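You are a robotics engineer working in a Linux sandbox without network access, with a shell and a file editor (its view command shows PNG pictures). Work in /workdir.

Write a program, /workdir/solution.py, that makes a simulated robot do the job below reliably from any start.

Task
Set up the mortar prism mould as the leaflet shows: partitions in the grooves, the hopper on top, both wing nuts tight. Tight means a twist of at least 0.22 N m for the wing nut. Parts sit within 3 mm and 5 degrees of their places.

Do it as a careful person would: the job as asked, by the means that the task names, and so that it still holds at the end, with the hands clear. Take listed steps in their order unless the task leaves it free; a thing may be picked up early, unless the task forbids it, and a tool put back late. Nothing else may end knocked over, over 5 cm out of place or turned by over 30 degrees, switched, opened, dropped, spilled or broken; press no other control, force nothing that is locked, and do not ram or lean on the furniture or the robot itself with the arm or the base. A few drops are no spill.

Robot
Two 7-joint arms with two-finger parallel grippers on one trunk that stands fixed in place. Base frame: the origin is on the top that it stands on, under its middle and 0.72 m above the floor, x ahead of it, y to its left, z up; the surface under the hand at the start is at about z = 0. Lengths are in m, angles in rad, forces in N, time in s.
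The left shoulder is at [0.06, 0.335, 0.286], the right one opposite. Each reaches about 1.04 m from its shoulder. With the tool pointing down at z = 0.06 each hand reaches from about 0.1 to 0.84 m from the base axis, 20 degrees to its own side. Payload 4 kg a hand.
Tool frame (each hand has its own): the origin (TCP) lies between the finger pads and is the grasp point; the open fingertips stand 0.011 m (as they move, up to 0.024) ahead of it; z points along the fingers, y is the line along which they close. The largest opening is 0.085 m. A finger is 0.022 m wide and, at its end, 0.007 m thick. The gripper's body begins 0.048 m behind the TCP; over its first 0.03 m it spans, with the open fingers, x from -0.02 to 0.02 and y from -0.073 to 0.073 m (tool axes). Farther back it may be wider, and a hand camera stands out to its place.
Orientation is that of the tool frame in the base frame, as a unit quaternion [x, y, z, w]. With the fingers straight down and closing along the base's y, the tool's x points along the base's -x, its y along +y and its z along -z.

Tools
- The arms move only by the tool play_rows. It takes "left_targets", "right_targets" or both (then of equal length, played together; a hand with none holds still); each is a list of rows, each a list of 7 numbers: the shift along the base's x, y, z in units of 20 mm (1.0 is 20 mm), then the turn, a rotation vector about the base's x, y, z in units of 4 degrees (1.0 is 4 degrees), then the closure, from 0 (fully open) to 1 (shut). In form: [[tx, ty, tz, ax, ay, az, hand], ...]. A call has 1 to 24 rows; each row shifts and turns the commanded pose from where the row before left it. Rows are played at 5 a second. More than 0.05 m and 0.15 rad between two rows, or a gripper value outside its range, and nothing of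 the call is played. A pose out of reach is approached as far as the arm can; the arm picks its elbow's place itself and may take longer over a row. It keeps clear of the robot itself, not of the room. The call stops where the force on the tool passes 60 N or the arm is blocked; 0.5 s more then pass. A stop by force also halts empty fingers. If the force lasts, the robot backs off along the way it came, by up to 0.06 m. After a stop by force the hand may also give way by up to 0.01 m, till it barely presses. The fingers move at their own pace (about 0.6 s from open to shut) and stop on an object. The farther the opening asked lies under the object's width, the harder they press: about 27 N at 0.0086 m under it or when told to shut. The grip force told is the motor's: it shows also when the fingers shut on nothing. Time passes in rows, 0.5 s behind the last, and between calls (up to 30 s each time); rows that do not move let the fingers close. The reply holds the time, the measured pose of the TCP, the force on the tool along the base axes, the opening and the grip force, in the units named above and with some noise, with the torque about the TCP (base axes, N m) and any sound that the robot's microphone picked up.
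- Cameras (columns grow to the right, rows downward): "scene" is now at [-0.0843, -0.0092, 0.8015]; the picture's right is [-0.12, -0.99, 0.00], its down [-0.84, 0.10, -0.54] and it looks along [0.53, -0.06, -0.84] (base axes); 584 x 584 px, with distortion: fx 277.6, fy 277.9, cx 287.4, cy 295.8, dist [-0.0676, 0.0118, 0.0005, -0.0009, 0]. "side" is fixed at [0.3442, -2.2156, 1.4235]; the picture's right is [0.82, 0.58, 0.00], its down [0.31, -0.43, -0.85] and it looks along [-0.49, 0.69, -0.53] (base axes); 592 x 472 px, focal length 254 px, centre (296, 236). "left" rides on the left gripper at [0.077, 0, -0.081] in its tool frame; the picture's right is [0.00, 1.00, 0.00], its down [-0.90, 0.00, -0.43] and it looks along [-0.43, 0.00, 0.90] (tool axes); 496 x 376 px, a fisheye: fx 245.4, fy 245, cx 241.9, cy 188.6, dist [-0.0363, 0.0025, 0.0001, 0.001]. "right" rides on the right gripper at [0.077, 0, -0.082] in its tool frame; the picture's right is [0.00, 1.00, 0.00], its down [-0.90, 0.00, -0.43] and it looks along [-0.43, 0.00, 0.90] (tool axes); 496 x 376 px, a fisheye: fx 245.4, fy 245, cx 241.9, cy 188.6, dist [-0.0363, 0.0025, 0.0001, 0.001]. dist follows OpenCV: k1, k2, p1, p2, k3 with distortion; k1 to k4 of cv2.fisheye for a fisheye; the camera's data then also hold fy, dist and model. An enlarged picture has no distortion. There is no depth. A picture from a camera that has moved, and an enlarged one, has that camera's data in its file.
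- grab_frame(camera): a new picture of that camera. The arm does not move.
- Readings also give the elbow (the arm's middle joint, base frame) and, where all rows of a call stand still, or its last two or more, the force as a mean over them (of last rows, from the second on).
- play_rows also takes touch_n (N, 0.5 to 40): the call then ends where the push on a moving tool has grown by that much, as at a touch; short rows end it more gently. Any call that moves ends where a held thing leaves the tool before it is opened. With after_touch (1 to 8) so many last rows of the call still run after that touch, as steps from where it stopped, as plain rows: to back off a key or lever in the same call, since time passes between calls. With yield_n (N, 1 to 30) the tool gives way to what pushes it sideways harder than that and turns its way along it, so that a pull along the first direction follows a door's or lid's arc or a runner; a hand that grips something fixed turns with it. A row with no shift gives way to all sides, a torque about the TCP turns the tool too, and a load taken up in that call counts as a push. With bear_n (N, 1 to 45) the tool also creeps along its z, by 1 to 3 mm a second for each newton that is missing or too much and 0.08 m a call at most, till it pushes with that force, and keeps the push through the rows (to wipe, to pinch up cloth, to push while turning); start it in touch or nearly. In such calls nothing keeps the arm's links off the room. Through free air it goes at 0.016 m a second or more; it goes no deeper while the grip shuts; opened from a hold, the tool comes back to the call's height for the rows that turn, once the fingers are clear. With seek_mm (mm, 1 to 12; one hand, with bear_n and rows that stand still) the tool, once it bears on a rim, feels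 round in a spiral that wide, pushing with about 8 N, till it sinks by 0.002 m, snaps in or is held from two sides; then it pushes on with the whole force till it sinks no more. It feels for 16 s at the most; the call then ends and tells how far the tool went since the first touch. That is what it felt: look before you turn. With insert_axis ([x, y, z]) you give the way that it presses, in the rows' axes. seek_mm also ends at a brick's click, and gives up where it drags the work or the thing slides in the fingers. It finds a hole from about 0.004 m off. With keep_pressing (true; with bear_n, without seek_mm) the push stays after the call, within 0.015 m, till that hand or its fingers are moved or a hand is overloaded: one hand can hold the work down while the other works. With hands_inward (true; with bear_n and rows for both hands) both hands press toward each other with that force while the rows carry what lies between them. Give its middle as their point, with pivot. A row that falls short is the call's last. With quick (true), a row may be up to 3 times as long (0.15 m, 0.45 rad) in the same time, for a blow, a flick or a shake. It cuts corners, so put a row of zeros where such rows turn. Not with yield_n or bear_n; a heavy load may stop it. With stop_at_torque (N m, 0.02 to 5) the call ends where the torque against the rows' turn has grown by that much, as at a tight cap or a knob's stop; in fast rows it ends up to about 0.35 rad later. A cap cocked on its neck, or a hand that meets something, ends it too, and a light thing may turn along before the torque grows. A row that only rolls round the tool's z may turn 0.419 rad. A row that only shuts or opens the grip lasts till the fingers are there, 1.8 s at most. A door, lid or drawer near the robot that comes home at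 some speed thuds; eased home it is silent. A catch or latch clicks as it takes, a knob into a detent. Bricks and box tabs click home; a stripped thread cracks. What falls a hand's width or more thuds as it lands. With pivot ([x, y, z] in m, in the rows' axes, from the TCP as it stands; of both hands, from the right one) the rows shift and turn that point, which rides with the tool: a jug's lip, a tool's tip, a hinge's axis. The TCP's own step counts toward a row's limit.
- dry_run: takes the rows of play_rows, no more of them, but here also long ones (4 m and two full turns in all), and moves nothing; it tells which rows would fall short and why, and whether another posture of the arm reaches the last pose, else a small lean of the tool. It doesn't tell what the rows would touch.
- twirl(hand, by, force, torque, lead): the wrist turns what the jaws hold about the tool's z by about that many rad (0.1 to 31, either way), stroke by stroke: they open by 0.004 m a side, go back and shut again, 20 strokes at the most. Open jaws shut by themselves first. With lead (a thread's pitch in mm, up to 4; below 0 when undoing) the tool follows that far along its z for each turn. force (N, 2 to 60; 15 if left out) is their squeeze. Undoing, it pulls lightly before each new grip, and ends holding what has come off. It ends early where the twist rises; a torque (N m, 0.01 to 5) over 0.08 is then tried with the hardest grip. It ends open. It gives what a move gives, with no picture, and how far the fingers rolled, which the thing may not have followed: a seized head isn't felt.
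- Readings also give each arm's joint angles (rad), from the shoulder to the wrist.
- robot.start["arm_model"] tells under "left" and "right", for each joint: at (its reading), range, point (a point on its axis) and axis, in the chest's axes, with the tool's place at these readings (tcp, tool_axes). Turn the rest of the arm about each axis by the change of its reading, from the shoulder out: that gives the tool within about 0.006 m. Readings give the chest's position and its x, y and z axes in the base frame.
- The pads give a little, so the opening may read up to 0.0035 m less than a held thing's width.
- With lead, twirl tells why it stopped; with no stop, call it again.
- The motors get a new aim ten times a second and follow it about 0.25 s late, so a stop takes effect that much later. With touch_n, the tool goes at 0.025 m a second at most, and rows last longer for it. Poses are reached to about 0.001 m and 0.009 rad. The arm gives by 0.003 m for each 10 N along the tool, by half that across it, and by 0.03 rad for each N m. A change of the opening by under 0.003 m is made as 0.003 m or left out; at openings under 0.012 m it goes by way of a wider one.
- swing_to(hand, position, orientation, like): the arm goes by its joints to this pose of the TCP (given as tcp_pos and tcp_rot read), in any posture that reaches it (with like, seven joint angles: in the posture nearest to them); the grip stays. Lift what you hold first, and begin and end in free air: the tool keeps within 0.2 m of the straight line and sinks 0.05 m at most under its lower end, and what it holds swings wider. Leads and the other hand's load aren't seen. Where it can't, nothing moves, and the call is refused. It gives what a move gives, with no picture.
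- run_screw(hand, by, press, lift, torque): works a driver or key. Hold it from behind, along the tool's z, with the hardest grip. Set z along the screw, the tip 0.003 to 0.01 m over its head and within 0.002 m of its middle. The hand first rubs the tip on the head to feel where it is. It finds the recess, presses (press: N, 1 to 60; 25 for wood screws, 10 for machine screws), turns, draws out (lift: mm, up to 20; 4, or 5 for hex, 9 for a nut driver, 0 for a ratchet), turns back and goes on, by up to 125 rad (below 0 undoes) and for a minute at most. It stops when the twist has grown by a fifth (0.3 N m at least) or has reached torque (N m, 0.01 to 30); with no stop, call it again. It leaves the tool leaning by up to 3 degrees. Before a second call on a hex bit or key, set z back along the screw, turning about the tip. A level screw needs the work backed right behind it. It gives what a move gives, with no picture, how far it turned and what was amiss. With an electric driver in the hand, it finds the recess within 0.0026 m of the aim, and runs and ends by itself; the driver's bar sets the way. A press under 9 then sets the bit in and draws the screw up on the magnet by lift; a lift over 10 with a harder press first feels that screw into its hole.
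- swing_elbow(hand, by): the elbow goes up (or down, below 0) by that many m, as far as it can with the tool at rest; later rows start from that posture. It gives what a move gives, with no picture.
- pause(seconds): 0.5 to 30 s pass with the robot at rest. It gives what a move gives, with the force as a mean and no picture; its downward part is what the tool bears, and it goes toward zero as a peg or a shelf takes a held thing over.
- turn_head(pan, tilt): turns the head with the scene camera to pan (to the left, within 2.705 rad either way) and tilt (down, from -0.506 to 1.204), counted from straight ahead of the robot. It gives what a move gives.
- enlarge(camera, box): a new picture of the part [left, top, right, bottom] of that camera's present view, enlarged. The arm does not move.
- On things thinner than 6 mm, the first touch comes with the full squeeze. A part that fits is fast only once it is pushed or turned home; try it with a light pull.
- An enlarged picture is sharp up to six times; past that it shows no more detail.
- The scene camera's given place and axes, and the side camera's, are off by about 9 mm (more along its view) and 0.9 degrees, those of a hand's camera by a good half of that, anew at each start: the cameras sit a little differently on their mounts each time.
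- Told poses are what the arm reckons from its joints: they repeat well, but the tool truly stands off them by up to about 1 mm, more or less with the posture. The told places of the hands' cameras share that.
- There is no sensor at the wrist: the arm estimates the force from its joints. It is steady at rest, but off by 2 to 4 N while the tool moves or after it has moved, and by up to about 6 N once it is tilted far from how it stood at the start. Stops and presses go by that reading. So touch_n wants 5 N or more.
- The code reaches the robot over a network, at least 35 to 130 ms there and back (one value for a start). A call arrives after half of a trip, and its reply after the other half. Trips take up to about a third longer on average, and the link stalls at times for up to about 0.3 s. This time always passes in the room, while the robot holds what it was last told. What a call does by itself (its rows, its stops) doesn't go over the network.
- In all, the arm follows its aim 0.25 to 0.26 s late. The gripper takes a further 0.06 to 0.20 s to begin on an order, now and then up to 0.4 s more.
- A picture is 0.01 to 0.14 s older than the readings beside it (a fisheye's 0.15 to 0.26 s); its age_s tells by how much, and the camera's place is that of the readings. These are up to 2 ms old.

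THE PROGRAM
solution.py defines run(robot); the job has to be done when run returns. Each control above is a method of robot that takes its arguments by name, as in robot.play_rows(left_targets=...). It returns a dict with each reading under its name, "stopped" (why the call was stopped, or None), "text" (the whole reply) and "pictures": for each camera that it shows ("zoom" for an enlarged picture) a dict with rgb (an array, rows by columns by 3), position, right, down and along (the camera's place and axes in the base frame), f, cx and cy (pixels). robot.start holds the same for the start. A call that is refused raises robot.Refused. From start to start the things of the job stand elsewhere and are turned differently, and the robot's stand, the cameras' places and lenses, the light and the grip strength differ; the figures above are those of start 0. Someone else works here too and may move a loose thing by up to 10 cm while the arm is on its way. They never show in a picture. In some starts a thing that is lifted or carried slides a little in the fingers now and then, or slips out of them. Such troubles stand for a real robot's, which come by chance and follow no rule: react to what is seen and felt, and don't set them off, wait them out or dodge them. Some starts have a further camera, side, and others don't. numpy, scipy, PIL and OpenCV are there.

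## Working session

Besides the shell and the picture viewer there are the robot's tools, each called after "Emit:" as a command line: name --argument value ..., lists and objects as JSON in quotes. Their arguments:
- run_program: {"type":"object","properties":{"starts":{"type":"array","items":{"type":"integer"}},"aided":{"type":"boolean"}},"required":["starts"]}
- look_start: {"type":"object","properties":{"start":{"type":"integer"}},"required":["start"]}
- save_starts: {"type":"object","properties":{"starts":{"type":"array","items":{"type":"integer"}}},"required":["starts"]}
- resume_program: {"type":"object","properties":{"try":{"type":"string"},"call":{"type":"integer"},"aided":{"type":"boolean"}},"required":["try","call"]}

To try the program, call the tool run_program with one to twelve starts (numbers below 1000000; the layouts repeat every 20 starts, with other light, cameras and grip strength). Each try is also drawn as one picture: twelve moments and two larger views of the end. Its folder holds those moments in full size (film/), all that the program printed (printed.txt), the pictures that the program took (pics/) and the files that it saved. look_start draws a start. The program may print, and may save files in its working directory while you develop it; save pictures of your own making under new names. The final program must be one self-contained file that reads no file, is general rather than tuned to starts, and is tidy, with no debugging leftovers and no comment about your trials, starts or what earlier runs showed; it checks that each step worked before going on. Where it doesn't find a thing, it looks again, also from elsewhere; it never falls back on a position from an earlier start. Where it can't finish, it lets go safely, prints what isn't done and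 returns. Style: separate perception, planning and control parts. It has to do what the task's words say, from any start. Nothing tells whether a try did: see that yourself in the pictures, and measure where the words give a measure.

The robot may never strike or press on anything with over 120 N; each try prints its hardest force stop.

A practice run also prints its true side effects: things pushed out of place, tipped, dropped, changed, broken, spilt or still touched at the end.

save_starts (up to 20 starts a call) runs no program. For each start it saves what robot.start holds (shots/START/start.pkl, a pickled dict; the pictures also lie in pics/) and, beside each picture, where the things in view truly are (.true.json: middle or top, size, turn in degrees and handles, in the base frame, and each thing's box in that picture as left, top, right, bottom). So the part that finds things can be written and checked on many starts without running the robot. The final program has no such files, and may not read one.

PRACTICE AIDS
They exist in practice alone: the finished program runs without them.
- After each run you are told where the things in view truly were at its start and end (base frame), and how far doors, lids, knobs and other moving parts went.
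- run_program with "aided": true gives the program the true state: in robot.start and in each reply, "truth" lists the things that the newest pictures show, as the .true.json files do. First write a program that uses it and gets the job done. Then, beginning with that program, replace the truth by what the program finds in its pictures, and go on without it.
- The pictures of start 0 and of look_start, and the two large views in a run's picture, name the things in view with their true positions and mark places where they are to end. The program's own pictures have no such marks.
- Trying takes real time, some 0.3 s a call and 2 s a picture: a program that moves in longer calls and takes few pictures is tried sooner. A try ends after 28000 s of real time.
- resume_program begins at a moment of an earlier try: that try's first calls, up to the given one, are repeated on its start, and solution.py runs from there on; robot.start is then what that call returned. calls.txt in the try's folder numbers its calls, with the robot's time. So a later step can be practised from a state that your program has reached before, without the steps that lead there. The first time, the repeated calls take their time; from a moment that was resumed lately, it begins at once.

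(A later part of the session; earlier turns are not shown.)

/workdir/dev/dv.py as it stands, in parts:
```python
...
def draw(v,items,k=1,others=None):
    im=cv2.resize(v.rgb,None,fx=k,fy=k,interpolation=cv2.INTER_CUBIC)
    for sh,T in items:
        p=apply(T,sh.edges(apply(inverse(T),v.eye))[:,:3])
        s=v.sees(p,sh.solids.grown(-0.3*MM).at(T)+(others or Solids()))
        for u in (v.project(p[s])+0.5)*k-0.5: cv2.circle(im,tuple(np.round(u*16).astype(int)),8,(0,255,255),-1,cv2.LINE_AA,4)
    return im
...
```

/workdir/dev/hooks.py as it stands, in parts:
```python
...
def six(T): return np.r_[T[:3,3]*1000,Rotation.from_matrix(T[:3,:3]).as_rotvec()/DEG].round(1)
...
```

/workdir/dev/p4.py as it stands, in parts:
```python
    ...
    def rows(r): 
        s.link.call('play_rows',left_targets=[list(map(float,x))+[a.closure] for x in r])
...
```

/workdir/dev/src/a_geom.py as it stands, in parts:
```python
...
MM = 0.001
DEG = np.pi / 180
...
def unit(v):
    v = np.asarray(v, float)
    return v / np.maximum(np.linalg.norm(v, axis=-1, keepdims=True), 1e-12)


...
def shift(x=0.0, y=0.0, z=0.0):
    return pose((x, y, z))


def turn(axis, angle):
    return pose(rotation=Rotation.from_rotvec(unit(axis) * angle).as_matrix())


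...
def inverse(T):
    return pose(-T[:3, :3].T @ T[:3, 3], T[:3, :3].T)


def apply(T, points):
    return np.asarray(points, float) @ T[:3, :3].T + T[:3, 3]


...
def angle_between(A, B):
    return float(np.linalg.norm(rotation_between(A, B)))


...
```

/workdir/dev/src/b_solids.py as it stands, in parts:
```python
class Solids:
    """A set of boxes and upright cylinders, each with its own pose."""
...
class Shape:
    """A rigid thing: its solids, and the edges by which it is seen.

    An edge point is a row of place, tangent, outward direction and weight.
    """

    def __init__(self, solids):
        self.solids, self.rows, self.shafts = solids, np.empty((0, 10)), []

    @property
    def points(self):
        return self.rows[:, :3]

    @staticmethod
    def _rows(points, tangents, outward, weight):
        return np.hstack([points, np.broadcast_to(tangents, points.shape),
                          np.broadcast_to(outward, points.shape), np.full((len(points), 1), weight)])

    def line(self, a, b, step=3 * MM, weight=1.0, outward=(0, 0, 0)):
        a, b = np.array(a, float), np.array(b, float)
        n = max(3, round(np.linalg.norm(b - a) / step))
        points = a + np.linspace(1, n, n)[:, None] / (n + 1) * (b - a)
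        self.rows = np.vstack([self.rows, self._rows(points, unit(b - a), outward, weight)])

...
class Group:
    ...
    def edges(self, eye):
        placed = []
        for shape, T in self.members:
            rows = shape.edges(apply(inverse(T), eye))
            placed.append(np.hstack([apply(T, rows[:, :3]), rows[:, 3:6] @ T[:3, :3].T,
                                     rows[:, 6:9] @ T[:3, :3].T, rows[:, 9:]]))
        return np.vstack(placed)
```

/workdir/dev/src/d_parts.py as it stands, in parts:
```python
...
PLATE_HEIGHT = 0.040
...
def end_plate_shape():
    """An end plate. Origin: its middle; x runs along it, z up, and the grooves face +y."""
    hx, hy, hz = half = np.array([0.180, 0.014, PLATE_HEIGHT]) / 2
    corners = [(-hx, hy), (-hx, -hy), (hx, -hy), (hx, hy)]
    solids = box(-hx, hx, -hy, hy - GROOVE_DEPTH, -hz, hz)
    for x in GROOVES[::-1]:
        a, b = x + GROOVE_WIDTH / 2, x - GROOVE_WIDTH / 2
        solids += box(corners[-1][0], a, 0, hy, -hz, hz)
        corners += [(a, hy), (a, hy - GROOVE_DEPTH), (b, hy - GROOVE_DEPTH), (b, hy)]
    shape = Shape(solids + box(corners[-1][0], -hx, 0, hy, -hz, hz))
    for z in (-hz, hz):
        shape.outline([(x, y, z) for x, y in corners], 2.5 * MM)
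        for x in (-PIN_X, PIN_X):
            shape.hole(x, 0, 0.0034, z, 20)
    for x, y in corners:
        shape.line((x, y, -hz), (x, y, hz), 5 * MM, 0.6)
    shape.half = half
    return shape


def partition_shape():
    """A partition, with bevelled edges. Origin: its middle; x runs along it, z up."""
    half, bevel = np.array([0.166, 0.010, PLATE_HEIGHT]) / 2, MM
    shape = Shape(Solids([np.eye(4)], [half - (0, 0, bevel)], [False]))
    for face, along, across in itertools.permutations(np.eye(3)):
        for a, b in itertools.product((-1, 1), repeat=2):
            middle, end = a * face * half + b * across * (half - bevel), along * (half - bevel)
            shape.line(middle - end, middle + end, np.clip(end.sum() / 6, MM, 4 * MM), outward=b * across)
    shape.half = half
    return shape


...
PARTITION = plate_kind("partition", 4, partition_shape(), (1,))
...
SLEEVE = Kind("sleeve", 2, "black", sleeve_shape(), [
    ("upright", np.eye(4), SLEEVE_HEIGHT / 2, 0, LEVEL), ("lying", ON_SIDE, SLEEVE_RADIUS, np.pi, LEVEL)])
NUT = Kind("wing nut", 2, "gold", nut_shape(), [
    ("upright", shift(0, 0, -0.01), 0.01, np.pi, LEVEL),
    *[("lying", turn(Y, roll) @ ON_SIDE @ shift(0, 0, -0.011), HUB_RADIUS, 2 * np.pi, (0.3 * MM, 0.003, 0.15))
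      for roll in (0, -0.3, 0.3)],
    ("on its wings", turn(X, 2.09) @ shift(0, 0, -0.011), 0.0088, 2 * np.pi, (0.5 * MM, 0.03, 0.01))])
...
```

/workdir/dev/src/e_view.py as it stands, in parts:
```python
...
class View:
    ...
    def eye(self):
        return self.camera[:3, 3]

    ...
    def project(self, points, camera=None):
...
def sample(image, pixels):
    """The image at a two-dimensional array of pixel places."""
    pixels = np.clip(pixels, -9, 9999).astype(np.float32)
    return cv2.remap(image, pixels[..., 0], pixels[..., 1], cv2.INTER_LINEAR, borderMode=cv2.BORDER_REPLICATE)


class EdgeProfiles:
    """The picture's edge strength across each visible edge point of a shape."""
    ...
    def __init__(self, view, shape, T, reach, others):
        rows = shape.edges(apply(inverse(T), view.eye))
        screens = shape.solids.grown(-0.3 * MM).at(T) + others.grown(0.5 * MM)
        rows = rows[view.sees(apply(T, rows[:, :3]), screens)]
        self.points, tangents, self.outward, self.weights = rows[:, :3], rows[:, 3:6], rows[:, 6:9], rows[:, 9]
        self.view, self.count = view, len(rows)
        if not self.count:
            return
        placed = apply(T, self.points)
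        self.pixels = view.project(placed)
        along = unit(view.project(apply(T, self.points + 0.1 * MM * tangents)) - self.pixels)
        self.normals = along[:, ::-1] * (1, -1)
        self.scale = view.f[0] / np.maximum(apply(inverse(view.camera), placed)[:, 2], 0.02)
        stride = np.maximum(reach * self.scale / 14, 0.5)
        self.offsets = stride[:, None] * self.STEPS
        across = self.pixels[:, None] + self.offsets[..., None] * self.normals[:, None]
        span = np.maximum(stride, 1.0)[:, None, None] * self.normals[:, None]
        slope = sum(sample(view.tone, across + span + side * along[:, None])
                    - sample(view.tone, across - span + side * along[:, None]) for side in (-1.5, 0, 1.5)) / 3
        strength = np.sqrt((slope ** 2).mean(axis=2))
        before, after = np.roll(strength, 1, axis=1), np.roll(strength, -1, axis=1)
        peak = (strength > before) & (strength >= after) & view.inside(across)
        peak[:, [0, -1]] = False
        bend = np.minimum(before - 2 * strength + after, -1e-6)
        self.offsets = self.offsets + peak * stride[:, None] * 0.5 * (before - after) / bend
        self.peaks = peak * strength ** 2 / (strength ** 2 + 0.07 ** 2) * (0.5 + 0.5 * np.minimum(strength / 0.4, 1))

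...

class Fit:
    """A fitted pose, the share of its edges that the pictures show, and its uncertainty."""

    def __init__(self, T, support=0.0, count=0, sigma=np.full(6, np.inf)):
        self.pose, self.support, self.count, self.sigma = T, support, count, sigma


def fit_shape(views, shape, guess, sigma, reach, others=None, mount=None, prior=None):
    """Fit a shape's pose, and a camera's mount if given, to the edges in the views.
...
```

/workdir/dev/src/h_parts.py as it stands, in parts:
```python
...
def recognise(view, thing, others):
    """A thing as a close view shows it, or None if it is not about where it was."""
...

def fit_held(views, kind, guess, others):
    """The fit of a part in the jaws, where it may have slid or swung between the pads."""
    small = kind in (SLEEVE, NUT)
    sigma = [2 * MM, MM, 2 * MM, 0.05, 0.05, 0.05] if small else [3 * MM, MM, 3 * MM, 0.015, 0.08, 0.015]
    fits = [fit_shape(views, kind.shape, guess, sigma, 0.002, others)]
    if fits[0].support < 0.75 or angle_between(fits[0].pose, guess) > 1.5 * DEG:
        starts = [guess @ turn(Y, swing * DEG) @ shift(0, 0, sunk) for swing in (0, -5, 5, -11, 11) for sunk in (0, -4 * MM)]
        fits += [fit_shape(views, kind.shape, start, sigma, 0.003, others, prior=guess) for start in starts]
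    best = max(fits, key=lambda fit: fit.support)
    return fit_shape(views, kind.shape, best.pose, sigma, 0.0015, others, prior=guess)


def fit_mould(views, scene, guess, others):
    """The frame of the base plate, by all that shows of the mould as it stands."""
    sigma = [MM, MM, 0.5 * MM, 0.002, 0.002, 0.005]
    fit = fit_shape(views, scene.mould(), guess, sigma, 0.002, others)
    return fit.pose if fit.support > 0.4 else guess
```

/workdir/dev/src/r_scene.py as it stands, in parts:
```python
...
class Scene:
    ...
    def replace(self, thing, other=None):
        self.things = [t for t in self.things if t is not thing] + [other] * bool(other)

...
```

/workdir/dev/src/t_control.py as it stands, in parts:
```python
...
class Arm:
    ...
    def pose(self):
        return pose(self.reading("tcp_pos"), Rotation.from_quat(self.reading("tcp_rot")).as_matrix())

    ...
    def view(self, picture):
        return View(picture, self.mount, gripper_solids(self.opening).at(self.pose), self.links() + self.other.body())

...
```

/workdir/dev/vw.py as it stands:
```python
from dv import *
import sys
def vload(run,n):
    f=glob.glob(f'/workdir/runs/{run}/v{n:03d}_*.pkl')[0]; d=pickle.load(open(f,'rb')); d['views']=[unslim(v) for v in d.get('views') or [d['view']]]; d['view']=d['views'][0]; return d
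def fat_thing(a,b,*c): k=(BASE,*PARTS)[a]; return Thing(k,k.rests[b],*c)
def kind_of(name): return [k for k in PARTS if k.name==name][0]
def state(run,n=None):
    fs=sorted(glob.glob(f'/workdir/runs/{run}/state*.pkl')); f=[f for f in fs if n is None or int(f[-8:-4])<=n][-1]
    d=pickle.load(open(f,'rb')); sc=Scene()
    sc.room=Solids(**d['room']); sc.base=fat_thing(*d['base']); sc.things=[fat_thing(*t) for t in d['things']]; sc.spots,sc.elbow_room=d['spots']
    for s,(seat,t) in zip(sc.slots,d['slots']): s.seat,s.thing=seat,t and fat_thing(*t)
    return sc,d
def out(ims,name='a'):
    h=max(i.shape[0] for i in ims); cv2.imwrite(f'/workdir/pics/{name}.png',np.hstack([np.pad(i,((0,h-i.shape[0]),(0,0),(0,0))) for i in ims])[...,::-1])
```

View /workdir/pics/a.png

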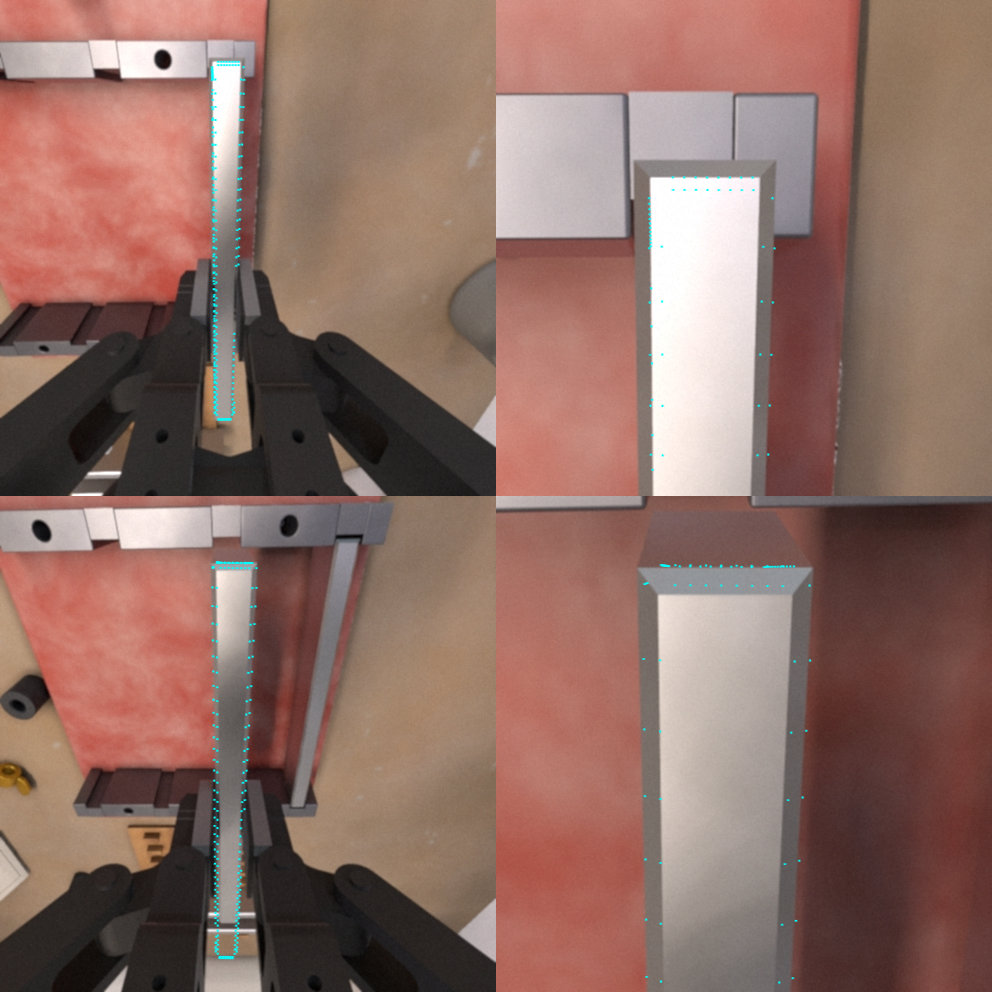

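```bash
cd /workdir/dev; python3 - <<'E'
p='src/b_solids.py'; s=open(p).read()
s=s.replace('''    An edge point is a row of place, tangent, outward direction and weight.
''','''    An edge point is a row of place, tangent, outward direction, spread and weight.
    A bevel shows as two lines, which lie by the spread to either side of its points.
''')
s=s.replace("np.empty((0, 10))","np.empty((0, 13))")
s=s.replace('''    def _rows(points, tangents, outward, weight):
        return np.hstack([points, np.broadcast_to(tangents, points.shape),
                          np.broadcast_to(outward, points.shape), np.full((len(points), 1), weight)])

    def line(self, a, b, step=3 * MM, weight=1.0, outward=(0, 0, 0)):''','''    def _rows(points, tangents, outward, weight, spread=0):
        vectors = [np.broadcast_to(v, points.shape) for v in (points, tangents, outward, spread)]
        return np.hstack([*vectors, np.full((len(points), 1), weight)])

    def only(self, keep):
        """This shape with just some of its edge points."""
        shape = copy.copy(self)
        shape.rows = self.rows[keep]
        return shape

    def line(self, a, b, step=3 * MM, weight=1.0, outward=0, spread=0):''')
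s=s.replace("self._rows(points, unit(b - a), outward, weight)","self._rows(points, unit(b - a), outward, weight, spread)")
s=s.replace('''            placed.append(np.hstack([apply(T, rows[:, :3]), rows[:, 3:6] @ T[:3, :3].T,
                                     rows[:, 6:9] @ T[:3, :3].T, rows[:, 9:]]))''','''            vectors = rows[:, 3:12].reshape(-1, 3) @ T[:3, :3].T
            placed.append(np.hstack([apply(T, rows[:, :3]), vectors.reshape(-1, 9), rows[:, 12:]]))''')
open(p,'w').write(s)

p='src/e_view.py'; s=open(p).read()
s=s.replace('''        self.points, tangents, self.outward, self.weights = rows[:, :3], rows[:, 3:6], rows[:, 6:9], rows[:, 9]
''','''        self.points, tangents, self.outward, spread = np.split(rows[:, :12], 4, axis=1)
        self.weights = rows[:, 12]
''')
s=s.replace('''        slope = sum(sample(view.tone, across + span + side * along[:, None])
                    - sample(view.tone, across - span + side * along[:, None]) for side in (-1.5, 0, 1.5)) / 3
        strength = np.sqrt((slope ** 2).mean(axis=2))
''','''
        def contrast(at):
            slope = sum(sample(view.tone, at + span + side * along[:, None])
                        - sample(view.tone, at - span + side * along[:, None]) for side in (-1.5, 0, 1.5)) / 3
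            return np.sqrt((slope ** 2).mean(axis=2))

        apart = (view.project(apply(T, self.points + spread)) - self.pixels)[:, None]
        strength = np.sqrt(contrast(across + apart) * contrast(across - apart)) if spread.any() else contrast(across)
''')
s=s.replace('''class Fit:''','''def edge_support(view, shape, T, others):
    """The share of a shape's edges that a view shows right at that pose."""
    profiles = EdgeProfiles(view, shape, T, 0.5 * MM, others)
    if not profiles.count:
        return 0.0
    return float(np.average((profiles.peaks * np.exp(-0.5 * profiles.offsets ** 2)).max(1), weights=profiles.weights))


class Fit:''')
open(p,'w').write(s)

p='src/d_parts.py'; s=open(p).read()
i=s.index('    half, bevel = np.array'); j=s.index('    shape.half = half',i)
s=s[:i]+'''    half, bevel = np.array([0.166, 0.010, PLATE_HEIGHT]) / 2, MM
    shape = Shape(Solids([np.eye(4)], [half - bevel / 2], [False]))
    for i, a, b in itertools.product(range(3), (-1, 1), (-1, 1)):
        along, u, v = np.roll(np.eye(3), -i, axis=0) * [[1], [a], [b]]
        middle, end = (u + v) * (half - bevel / 2), along * (half - bevel)
        shape.line(middle - end, middle + end, min(end.sum() / 4, 3 * MM), 1.0, unit(u + v), (u - v) * bevel / 2)
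'''+s[j:]
open(p,'w').write(s)

p='src/h_parts.py'; s=open(p).read()
i=s.index('def fit_held'); j=s.index('def fit_mould')
s=s[:i]+'''def fit_held_partition(views, guess, others):
    """A held partition is seen edge on. Its near end is fitted first; its swing is then read off its far end."""
    shape, sigma = PARTITION.shape, [3 * MM, MM, MM, 0.01, 0.06, 0.015]
    near = np.sign(apply(inverse(guess), views[0].eye)[0])
    along = near * shape.points[:, 0]
    fit = Fit(guess)
    for reach in (0.004, 0.0015):
        fit = fit_shape(views, shape.only(along > -0.07), fit.pose, sigma, reach, others, prior=guess)
    corner, swings = pose(shape.half * (near, 0, 1)), np.arange(-10, 10.1, 0.25) * DEG
    poses = [fit.pose @ corner @ turn(Y, swing) @ inverse(corner) for swing in swings]
    scores = [edge_support(views[0], shape.only(along < -0.068), T, others) for T in poses] - np.abs(swings)
    fit_held_partition.dbg=(fit,scores)
    return fit_shape(views, shape, poses[scores.argmax()], [MM, MM, MM, 0.01, 0.01, 0.015], 0.0006, others)


def fit_held(views, kind, guess, others):
    """The fit of a part in the jaws, where it may have slid or swung between the pads."""
    if kind is PARTITION:
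        return fit_held_partition(views, guess, others)
    small = kind in (SLEEVE, NUT)
    sigma = [2 * MM, MM, 2 * MM, 0.05, 0.05, 0.05] if small else [3 * MM, MM, 3 * MM, 0.015, 0.08, 0.015]
    fits = [fit_shape(views, kind.shape, guess, sigma, 0.002, others)]
    if fits[0].support < 0.75 or angle_between(fits[0].pose, guess) > 1.5 * DEG:
        starts = [guess @ turn(Y, swing * DEG) @ shift(0, 0, sunk) for swing in (0, -5, 5, -11, 11) for sunk in (0, -4 * MM)]
        fits += [fit_shape(views, kind.shape, start, sigma, 0.003, others, prior=guess) for start in starts]
    best = max(fits, key=lambda fit: fit.support)
    return fit_shape(views, kind.shape, best.pose, sigma, 0.0015, others, prior=guess)


'''+s[j:]
open(p,'w').write(s)
E
export OMP_NUM_THREADS=1; cat > t8.py <<'E'
from vw import *
prev=None; ims=[]
for run in sys.argv[1].split(','):
  for f in sorted(glob.glob(f'/workdir/runs/{run}/v*.pkl')):
    n=int(os.path.basename(f)[1:4]) if (os:=__import__('os')) else 0; d=vload(run,n)
    if 'thing' in d:
        prev=None; t=fat_thing(*d['thing'])
        if t.kind is PARTITION: r=recognise(d['view'],t,Solids(**d['others'])); print(n,'see',r and six(r.frame),r and round(r.score,2))
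        continue
    if d['kind']!='partition': continue
    vs=d['views']; cam=vs[0].camera; g=d['guess'] if prev is None else cam@prev
    if prev is None: ref=inverse(cam)@g
    t0=time.time(); fit=fit_held(vs,PARTITION,g,Solids(**d['others'])); prev=inverse(cam)@fit.pose; a,sc=fit_held_partition.dbg
    o=np.argsort(-sc); second=[i for i in o if abs(i-o[0])>4][0]
    print(n,six(inverse(ref)@prev).round(1),'%.2f'%fit.support,'first',six(inverse(ref)@inverse(cam)@a.pose)[[2,4]].round(1),'scan %.1f %.2f | %.1f %.2f'%(o[0]/4-10,sc[o[0]],second/4-10,sc[second]),'%.1fs'%(time.time()-t0))
    if str(n) in sys.argv[2:]: ims.append(np.hstack([draw(v,[(PARTITION.shape,fit.pose)],1) for v in vs]))
if ims: cv2.imwrite('/workdir/pics/a.png',np.vstack(ims)[...,::-1])
E
python3 t8.py 035_start8,035_start5 31 56
```

```text
27 see [336.25 292.68  24.69   0.19   0.1    0.55] 0.82
29 [ 2.2 -0.9 -1.3  0.6  1.1 -0.3] 0.88 first [0.1 1.9] scan -0.8 0.52 | 1.0 0.39 0.2s
31 [ 2.1 -0.9  0.4  0.8  1.2 -0.1] 0.81 first [-1.3  0.2] scan 1.0 0.36 | -0.2 0.23 0.2s
33 [ 0.2 -0.2 -1.3  1.8 -5.4 -0.9] 0.65 first [ 0.8 -4.8] scan -0.8 0.28 | -3.2 0.26 0.2s
35 [ 0.3 -0.2 -4.1  2.3 -5.6 -0.7] 0.66 first [-0.9 -4.6] scan -1.5 0.50 | -2.8 0.34 0.2s
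37 [ -1.1   0.8 -10.4   2.2 -13.1  -0.5] 0.35 first [-3.9 -8.4] scan -4.8 0.37 | -1.8 0.27 0.2s
39 [ -1.3   0.9 -12.2   2.2 -12.2  -0.6] 0.42 first [ -9.9 -10.6] scan -1.8 0.28 | 0.2 0.23 0.2s
41 [  2.2   1.5 -17.7   2.5 -15.8  -0.3] 0.39 first [-12.  -11.5] scan -4.2 0.43 | -3.0 0.43 0.2s
43 [  6.4   1.6 -19.3   2.6 -17.9  -0.3] 0.39 first [-16.9 -16.1] scan -1.8 0.50 | 0.5 0.47 0.2s
45 [  4.2   0.3 -19.    2.8 -11.5  -1.1] 0.55 first [-19.5 -11.6] scan 0.0 0.51 | -1.2 0.48 0.2s
47 [  5.6   0.4 -18.3   1.5 -14.   -1. ] 0.52 first [-18.3 -13.9] scan -0.2 0.46 | -1.5 0.42 0.2s
49 [ 10.4   0.3 -23.9   0.8 -14.9  -1.3] 0.50 first [-18.  -10.8] scan -4.2 0.28 | -1.0 0.28 0.2s
51 [  8.3  -1.1 -28.4   1.1 -10.9   0. ] 0.52 first [-24.5  -8. ] scan -3.0 0.17 | -1.8 0.16 0.2s
53 see [379.83 373.84  18.97   1.17  -0.17 -27.86] 0.89
54 see [380.33 372.74  20.71  -0.5   -0.34 -28.26] 0.89
56 [ 0.  -1.  -5.3  0.1  3.  -0.2] 0.56 first [-0.   6.5] scan -3.5 0.50 | -4.8 0.12 0.1s
58 [ 1.2 -1.  -4.8  0.6  0.7 -0.2] 0.73 first [-4.9  1.2] scan -0.2 0.25 | 3.5 0.22 0.2s
60 [-0.4  0.4  6.8  1.7  1.  -1. ] 0.49 first [-4.4 -6.8] scan 7.8 0.35 | 0.2 0.34 0.2s
62 [ 3.5  0.2  4.3  2.  -5.7 -0.8] 0.66 first [ 6.7 -5.1] scan -1.0 0.53 | 0.2 0.51 0.2s
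64 [ 4.5  0.5 -0.4  2.  -6.8 -1. ] 0.61 first [ 4.4 -3.7] scan -3.2 0.37 | 0.5 0.32 0.2s
66 [ 0.9  0.2  4.9  1.9 -0.2 -0.9] 0.58 first [-0.4 -3.9] scan 3.8 0.65 | -1.8 0.60 0.2s
68 see [336.96 229.19  24.98   0.41   0.02   0.11] 0.83
70 [ 1.9 -0.4  1.3  1.   2.3 -0.1] 0.90 first [0.1 1.4] scan 0.8 0.53 | -0.5 0.24 0.1s
72 [ 2.3 -0.5  1.   0.9  0.5 -0.1] 0.82 first [1.4 0.7] scan -0.2 0.45 | 2.0 0.30 0.2s
27 see [455.09 199.28  25.73   1.37   0.12  -4.59] 0.85
29 [ 0.8  0.8 -1.8  0.5  2.3 -0.2] 0.93 first [0.  3.2] scan -1.0 0.62 | 2.2 0.33 0.2s
31 [ 0.8  0.8 -1.2  0.8  1.9 -0.1] 0.94 first [-1.8  1.6] scan 0.2 0.41 | 4.5 0.28 0.1s
33 see [426.06 353.24  21.73   0.32  -0.01 -72.04] 0.82
```

```bash
cd /workdir/dev; ls -la . src; wc -l src/*.py; cat build.sh hooks.py strict.py lg.sh
```

```text
.:
total 176
drwxr-xr-x 3 agent agent 4096 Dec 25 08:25 .
drwxr-xr-x 8 agent agent 4096 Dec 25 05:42 ..
-rw-r--r-- 1 agent agent  146 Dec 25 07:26 both.sh
-rwxr-xr-x 1 agent agent  114 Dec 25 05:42 build.sh
-rw-r--r-- 1 agent agent  474 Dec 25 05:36 cal0.pkl
-rw-r--r-- 1 agent agent  474 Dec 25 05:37 cal1.pkl
-rw-r--r-- 1 agent agent 2095 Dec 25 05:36 dimfit.py
-rw-r--r-- 1 agent agent 2151 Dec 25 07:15 dv.py
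-rw-r--r-- 1 agent agent 5002 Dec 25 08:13 hooks.py
-rw-r--r-- 1 agent agent 6457 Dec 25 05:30 kin.py
-rwxr-xr-x 1 agent agent  233 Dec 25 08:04 lg.sh
-rw-r--r-- 1 agent agent 1487 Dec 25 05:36 m1.py
-rw-r--r-- 1 agent agent 1850 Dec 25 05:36 m2.py
-rw-r--r-- 1 agent agent 2067 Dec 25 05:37 m3.py
-rw-r--r-- 1 agent agent  773 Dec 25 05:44 m4.py
-rw-r--r-- 1 agent agent 1033 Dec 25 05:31 p1.py
-rw-r--r-- 1 agent agent 2517 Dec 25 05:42 p2.py
-rw-r--r-- 1 agent agent 3786 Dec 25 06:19 p3.py
-rw-r--r-- 1 agent agent  763 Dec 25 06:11 p4.py
-rw-r--r-- 1 agent agent 2730 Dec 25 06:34 p5.py
-rw-r--r-- 1 agent agent 3846 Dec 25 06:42 p6.py
-rw-r--r-- 1 agent agent 4588 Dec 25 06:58 p7.py
-rw-r--r-- 1 agent agent  613 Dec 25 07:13 p8.py
-rw-r--r-- 1 agent agent 1016 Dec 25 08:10 p9.py
-rw-r--r-- 1 agent agent 1923 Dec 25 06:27 plib.py
-rw-r--r-- 1 agent agent 2207 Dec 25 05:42 probe0.py
-rw-r--r-- 1 agent agent 2327 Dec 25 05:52 probe2.py
-rw-r--r-- 1 agent agent 3321 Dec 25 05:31 probe_lib.py
-rw-r--r-- 1 agent agent  763 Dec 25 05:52 show.py
drwxr-xr-x 2 agent agent 4096 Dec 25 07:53 src
-rw-r--r-- 1 agent agent   12 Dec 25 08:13 strict.py
-rw-r--r-- 1 agent agent  681 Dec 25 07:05 t1.py
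-rw-r--r-- 1 agent agent 2033 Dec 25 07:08 t2.py
-rw-r--r-- 1 agent agent  747 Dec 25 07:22 t3.py
-rw-r--r-- 1 agent agent 1424 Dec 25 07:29 t4.py
-rw-r--r-- 1 agent agent  764 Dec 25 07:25 t5.py
-rw-r--r-- 1 agent agent  468 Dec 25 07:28 t6.py
-rw-r--r-- 1 agent agent 2598 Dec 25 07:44 t7.py
-rw-r--r-- 1 agent agent 1187 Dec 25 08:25 t8.py
-rw-r--r-- 1 agent agent 1599 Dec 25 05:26 util.py
-rw-r--r-- 1 agent agent  978 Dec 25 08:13 vw.py

src:
total 144
drwxr-xr-x 2 agent agent  4096 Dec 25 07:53 .
drwxr-xr-x 3 agent agent  4096 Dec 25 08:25 ..
-rw-r--r-- 1 agent agent  2248 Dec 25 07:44 a_geom.py
-rw-r--r-- 1 agent agent  7084 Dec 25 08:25 b_solids.py
-rw-r--r-- 1 agent agent  4048 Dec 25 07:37 c_gripper.py
-rw-r--r-- 1 agent agent  7615 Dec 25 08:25 d_parts.py
-rw-r--r-- 1 agent agent 10759 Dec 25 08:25 e_view.py
-rw-r--r-- 1 agent agent  1676 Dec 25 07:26 f_colour.py
-rw-r--r-- 1 agent agent  9823 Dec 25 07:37 g_find.py
-rw-r--r-- 1 agent agent 10333 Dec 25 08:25 h_parts.py
-rw-r--r-- 1 agent agent  4442 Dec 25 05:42 p_kin.py
-rw-r--r-- 1 agent agent  9354 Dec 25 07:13 q_route.py
-rw-r--r-- 1 agent agent  7222 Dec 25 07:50 r_scene.py
-rw-r--r-- 1 agent agent 10885 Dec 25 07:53 s_plan.py
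-rw-r--r-- 1 agent agent  6484 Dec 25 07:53 t_control.py
-rw-r--r-- 1 agent agent  4898 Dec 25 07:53 v_survey.py
-rw-r--r-- 1 agent agent  9570 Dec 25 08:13 w_skills.py
-rw-r--r-- 1 agent agent  2321 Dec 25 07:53 y_job.py
    95 src/a_geom.py
   162 src/b_solids.py
    90 src/c_gripper.py
   157 src/d_parts.py
   217 src/e_view.py
    28 src/f_colour.py
   185 src/g_find.py
   188 src/h_parts.py
    90 src/p_kin.py
   194 src/q_route.py
   157 src/r_scene.py
   218 src/s_plan.py
   163 src/t_control.py
    99 src/v_survey.py
   201 src/w_skills.py
    68 src/y_job.py
  2312 total
#!/bin/bash
cd /workdir/dev; cat src/[a-y]_*.py "$@" > ../solution.py; python3 -m py_compile ../solution.py; date


import pickle, time, traceback
STRICT=False
np.set_printoptions(precision=4,suppress=True,linewidth=200)
def six(T): return np.r_[T[:3,3]*1000,Rotation.from_matrix(T[:3,:3]).as_rotvec()/DEG].round(1)
LOG=open('log.txt','w'); NOW={'t':0,'n':0,'p':0}
def say(*a): print('%4d p%d %.0fs'%(NOW['n'],NOW['p'],NOW['t']),*a,file=LOG,flush=True)
def truth(link,name):
    if 'truth' in link.robot.start:
        t=link.call('grab_frame',camera='scene')['truth']
        say('     truth',[(x['centre'],x['yaw'],x.get('tilt')) for x in t if name in x['name']])
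_call=Link.call
def call(self,name,**k):
    NOW['n']+=1
    r=_call(self,name,**k); NOW['t']=r.get('time_s',NOW['t']); NOW['p']+=name in('grab_frame','enlarge')
    extra=[l[:130] for l in r.get('text','').split('\n') if l and not l.startswith(('left','right','chest','head','time_s','picture')) and 'as much as was asked' not in l]
    if extra and name not in('grab_frame','enlarge'): say('  !',name,*extra)
    return r
Link.call=call
def slim(v): return dict(rgb=v.rgb,told=v.told,f=v.f,centre=v.centre,model=v.model,dist=v.dist,blinds=(v.blinds.poses,v.blinds.halves,v.blinds.rounds),arms=(v.arms.centres,v.arms.radii),error=v.mount.error,mount=id(v.mount))
def slim_thing(t): return ((BASE,*PARTS).index(t.kind),t.kind.rests.index(t.rest),t.frame,t.score,t.ground)
def fat_thing(a,b,*c): k=(BASE,*PARTS)[a]; return Thing(k,k.rests[b],*c)
def keep(name,views,**k): pickle.dump(dict(views=[slim(v) for v in views],**k),open('v%03d_%s.pkl'%(NOW['p'],name),'wb'))
def wrap_fn(owner,name,after):
    f=owner[name] if isinstance(owner,dict) else getattr(owner,name)
    def g(*a,**k):
        r=f(*a,**k); after(r,*a); return r
    owner.__setitem__(name,g) if isinstance(owner,dict) else setattr(owner,name,g)
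def th(t): return t and '%s %s (%.4f %.4f %.4f) %.0f s%.2f'%(t.kind.name,t.rest.name,*t.place,yaw_of(t.frame)/DEG,t.score)
def desc(p):
    if not p: return 'NONE'
    if not isinstance(p,Transfer): return type(p).__name__+' '+p.arm.side
    g=p.grip; return '%s %s pitch%.0f roll%.0f bite%.0f open%.0f c%.1f'%(p.arm.side,'-> '+th(p.result) if p.result else 'slot',np.arcsin(g.contact[0,2])/DEG,np.arcsin(p.pick.tool[2,1])/DEG,g.bite*1e3,p.pick.opening*1e3,p.cost)
wrap_fn(Arm,'follow',lambda r,a,route: route.swing and say('  swing',a.side,a.pose[:3,3],a.joints.round(1)))
wrap_fn(Cell,'calibrate',lambda r,c,a: say('cal',six(a.base_frame),round(c.scene.base.score,2),six(a.mount.error)))
def _parts(r,views,base,fixed,wanted):
    say('survey','; '.join(th(t) for t in r)); pickle.dump(dict(views=[slim(v) for v in views],base=base.frame,fixed=fixed.__dict__),open('survey%03d.pkl'%NOW['p'],'wb'))
wrap_fn(globals(),'find_parts',_parts)
def _rec(r,view,thing,others): say(' see',th(r),'was',six(inverse(thing.frame)@r.frame) if r else th(thing)); keep('see',[view],thing=slim_thing(thing),others=others.__dict__)
wrap_fn(globals(),'recognise',_rec)
def _held(r,view,kind,guess,others): say('  held',six(inverse(guess)@r.pose),round(r.support,2),r.count); keep('held',view,kind=kind.name,guess=guess,others=others.__dict__)
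wrap_fn(globals(),'fit_held',_held)
wrap_fn(globals(),'fit_mould',lambda r,view,scene,guess,o: say('  mould',six(inverse(guess)@r),'FAILED'*(r is guess)))
wrap_fn(Fitter,'line_up',lambda r,*a: say('PLAN',desc(r)))
wrap_fn(Fitter,'grasp',lambda r,f,arm,*a: say('  grasp w=%.4f'%arm.opening))
wrap_fn(Fitter,'lower_into',lambda r,f,arm,slot,goal,o: say('  lowered %.1f'%(r*1e3),six(inverse(goal)@arm.part),arm.force))
_misfit=misfit
def misfit(kind,part,seat):
    r=_misfit(kind,part,seat); say('  misfit',kind.name,(part[:3,3]-seat[:3,3])*1e3,'%.1f'%(r[1]/DEG)); return r
def checkpoint(f):
    sc=f.scene
    pickle.dump(dict(room=sc.room.__dict__,base=slim_thing(sc.base),things=[slim_thing(t) for t in sc.things],slots=[(s.seat,s.thing and slim_thing(s.thing)) for s in sc.slots],spots=(sc.spots,sc.elbow_room),arms=[(a.mount.error,a.base_frame,a.parked_body.__dict__) for a in f.arms],n=NOW['n']),open('state%04d.pkl'%NOW['n'],'wb'))
def restore(f,path):
    d=pickle.load(open(path,'rb')); sc=f.scene
    sc.room=Solids(**d['room']); sc.base=fat_thing(*d['base']); sc.things=[fat_thing(*t) for t in d['things']]; sc.spots,sc.elbow_room=d['spots']; NOW['n']=d['n']
    for s,(seat,t) in zip(sc.slots,d['slots']): s.seat,s.thing=seat,t and fat_thing(*t)
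    for a,(e,b,pb) in zip(f.arms,d['arms']): a.mount.error,a.base_frame,a.parked_body=e,b,Spheres(**pb)
_go=Cell.go
def go(self,arm,goals,then=()):
    try: _go(self,arm,goals,then)
    except Setback:
        pickle.dump(dict(side=arm.side,q=arm.joints,pose=arm.pose,goals=goals,then=then,solids=(BENCH+self.scene.obstacles()).__dict__,other=arm.other.body().__dict__,hand=arm.hand().__dict__),open('go%04d.pkl'%NOW['n'],'wb')); raise
Cell.go=go
_move=Job.move
def move(self,*a): checkpoint(self.fitter); say('----'); _move(self,*a)
Job.move=move
_run=run
def run(robot):
    try: _run(robot); say('END')
    except Exception: say(traceback.format_exc())
STRICT=True
#!/bin/bash
# lg.sh RUN PATTERN [N]
for d in /workdir/runs/$1*; do echo "== $d"; grep -v '^  File\|^    [a-z~^ ]\|Traceback\|^$' $d/log.txt | grep -v ' cal \| survey ' | grep -E "${2:-.}" | tail -${3:-1000} | cut -c1-${4:-170}; done
```

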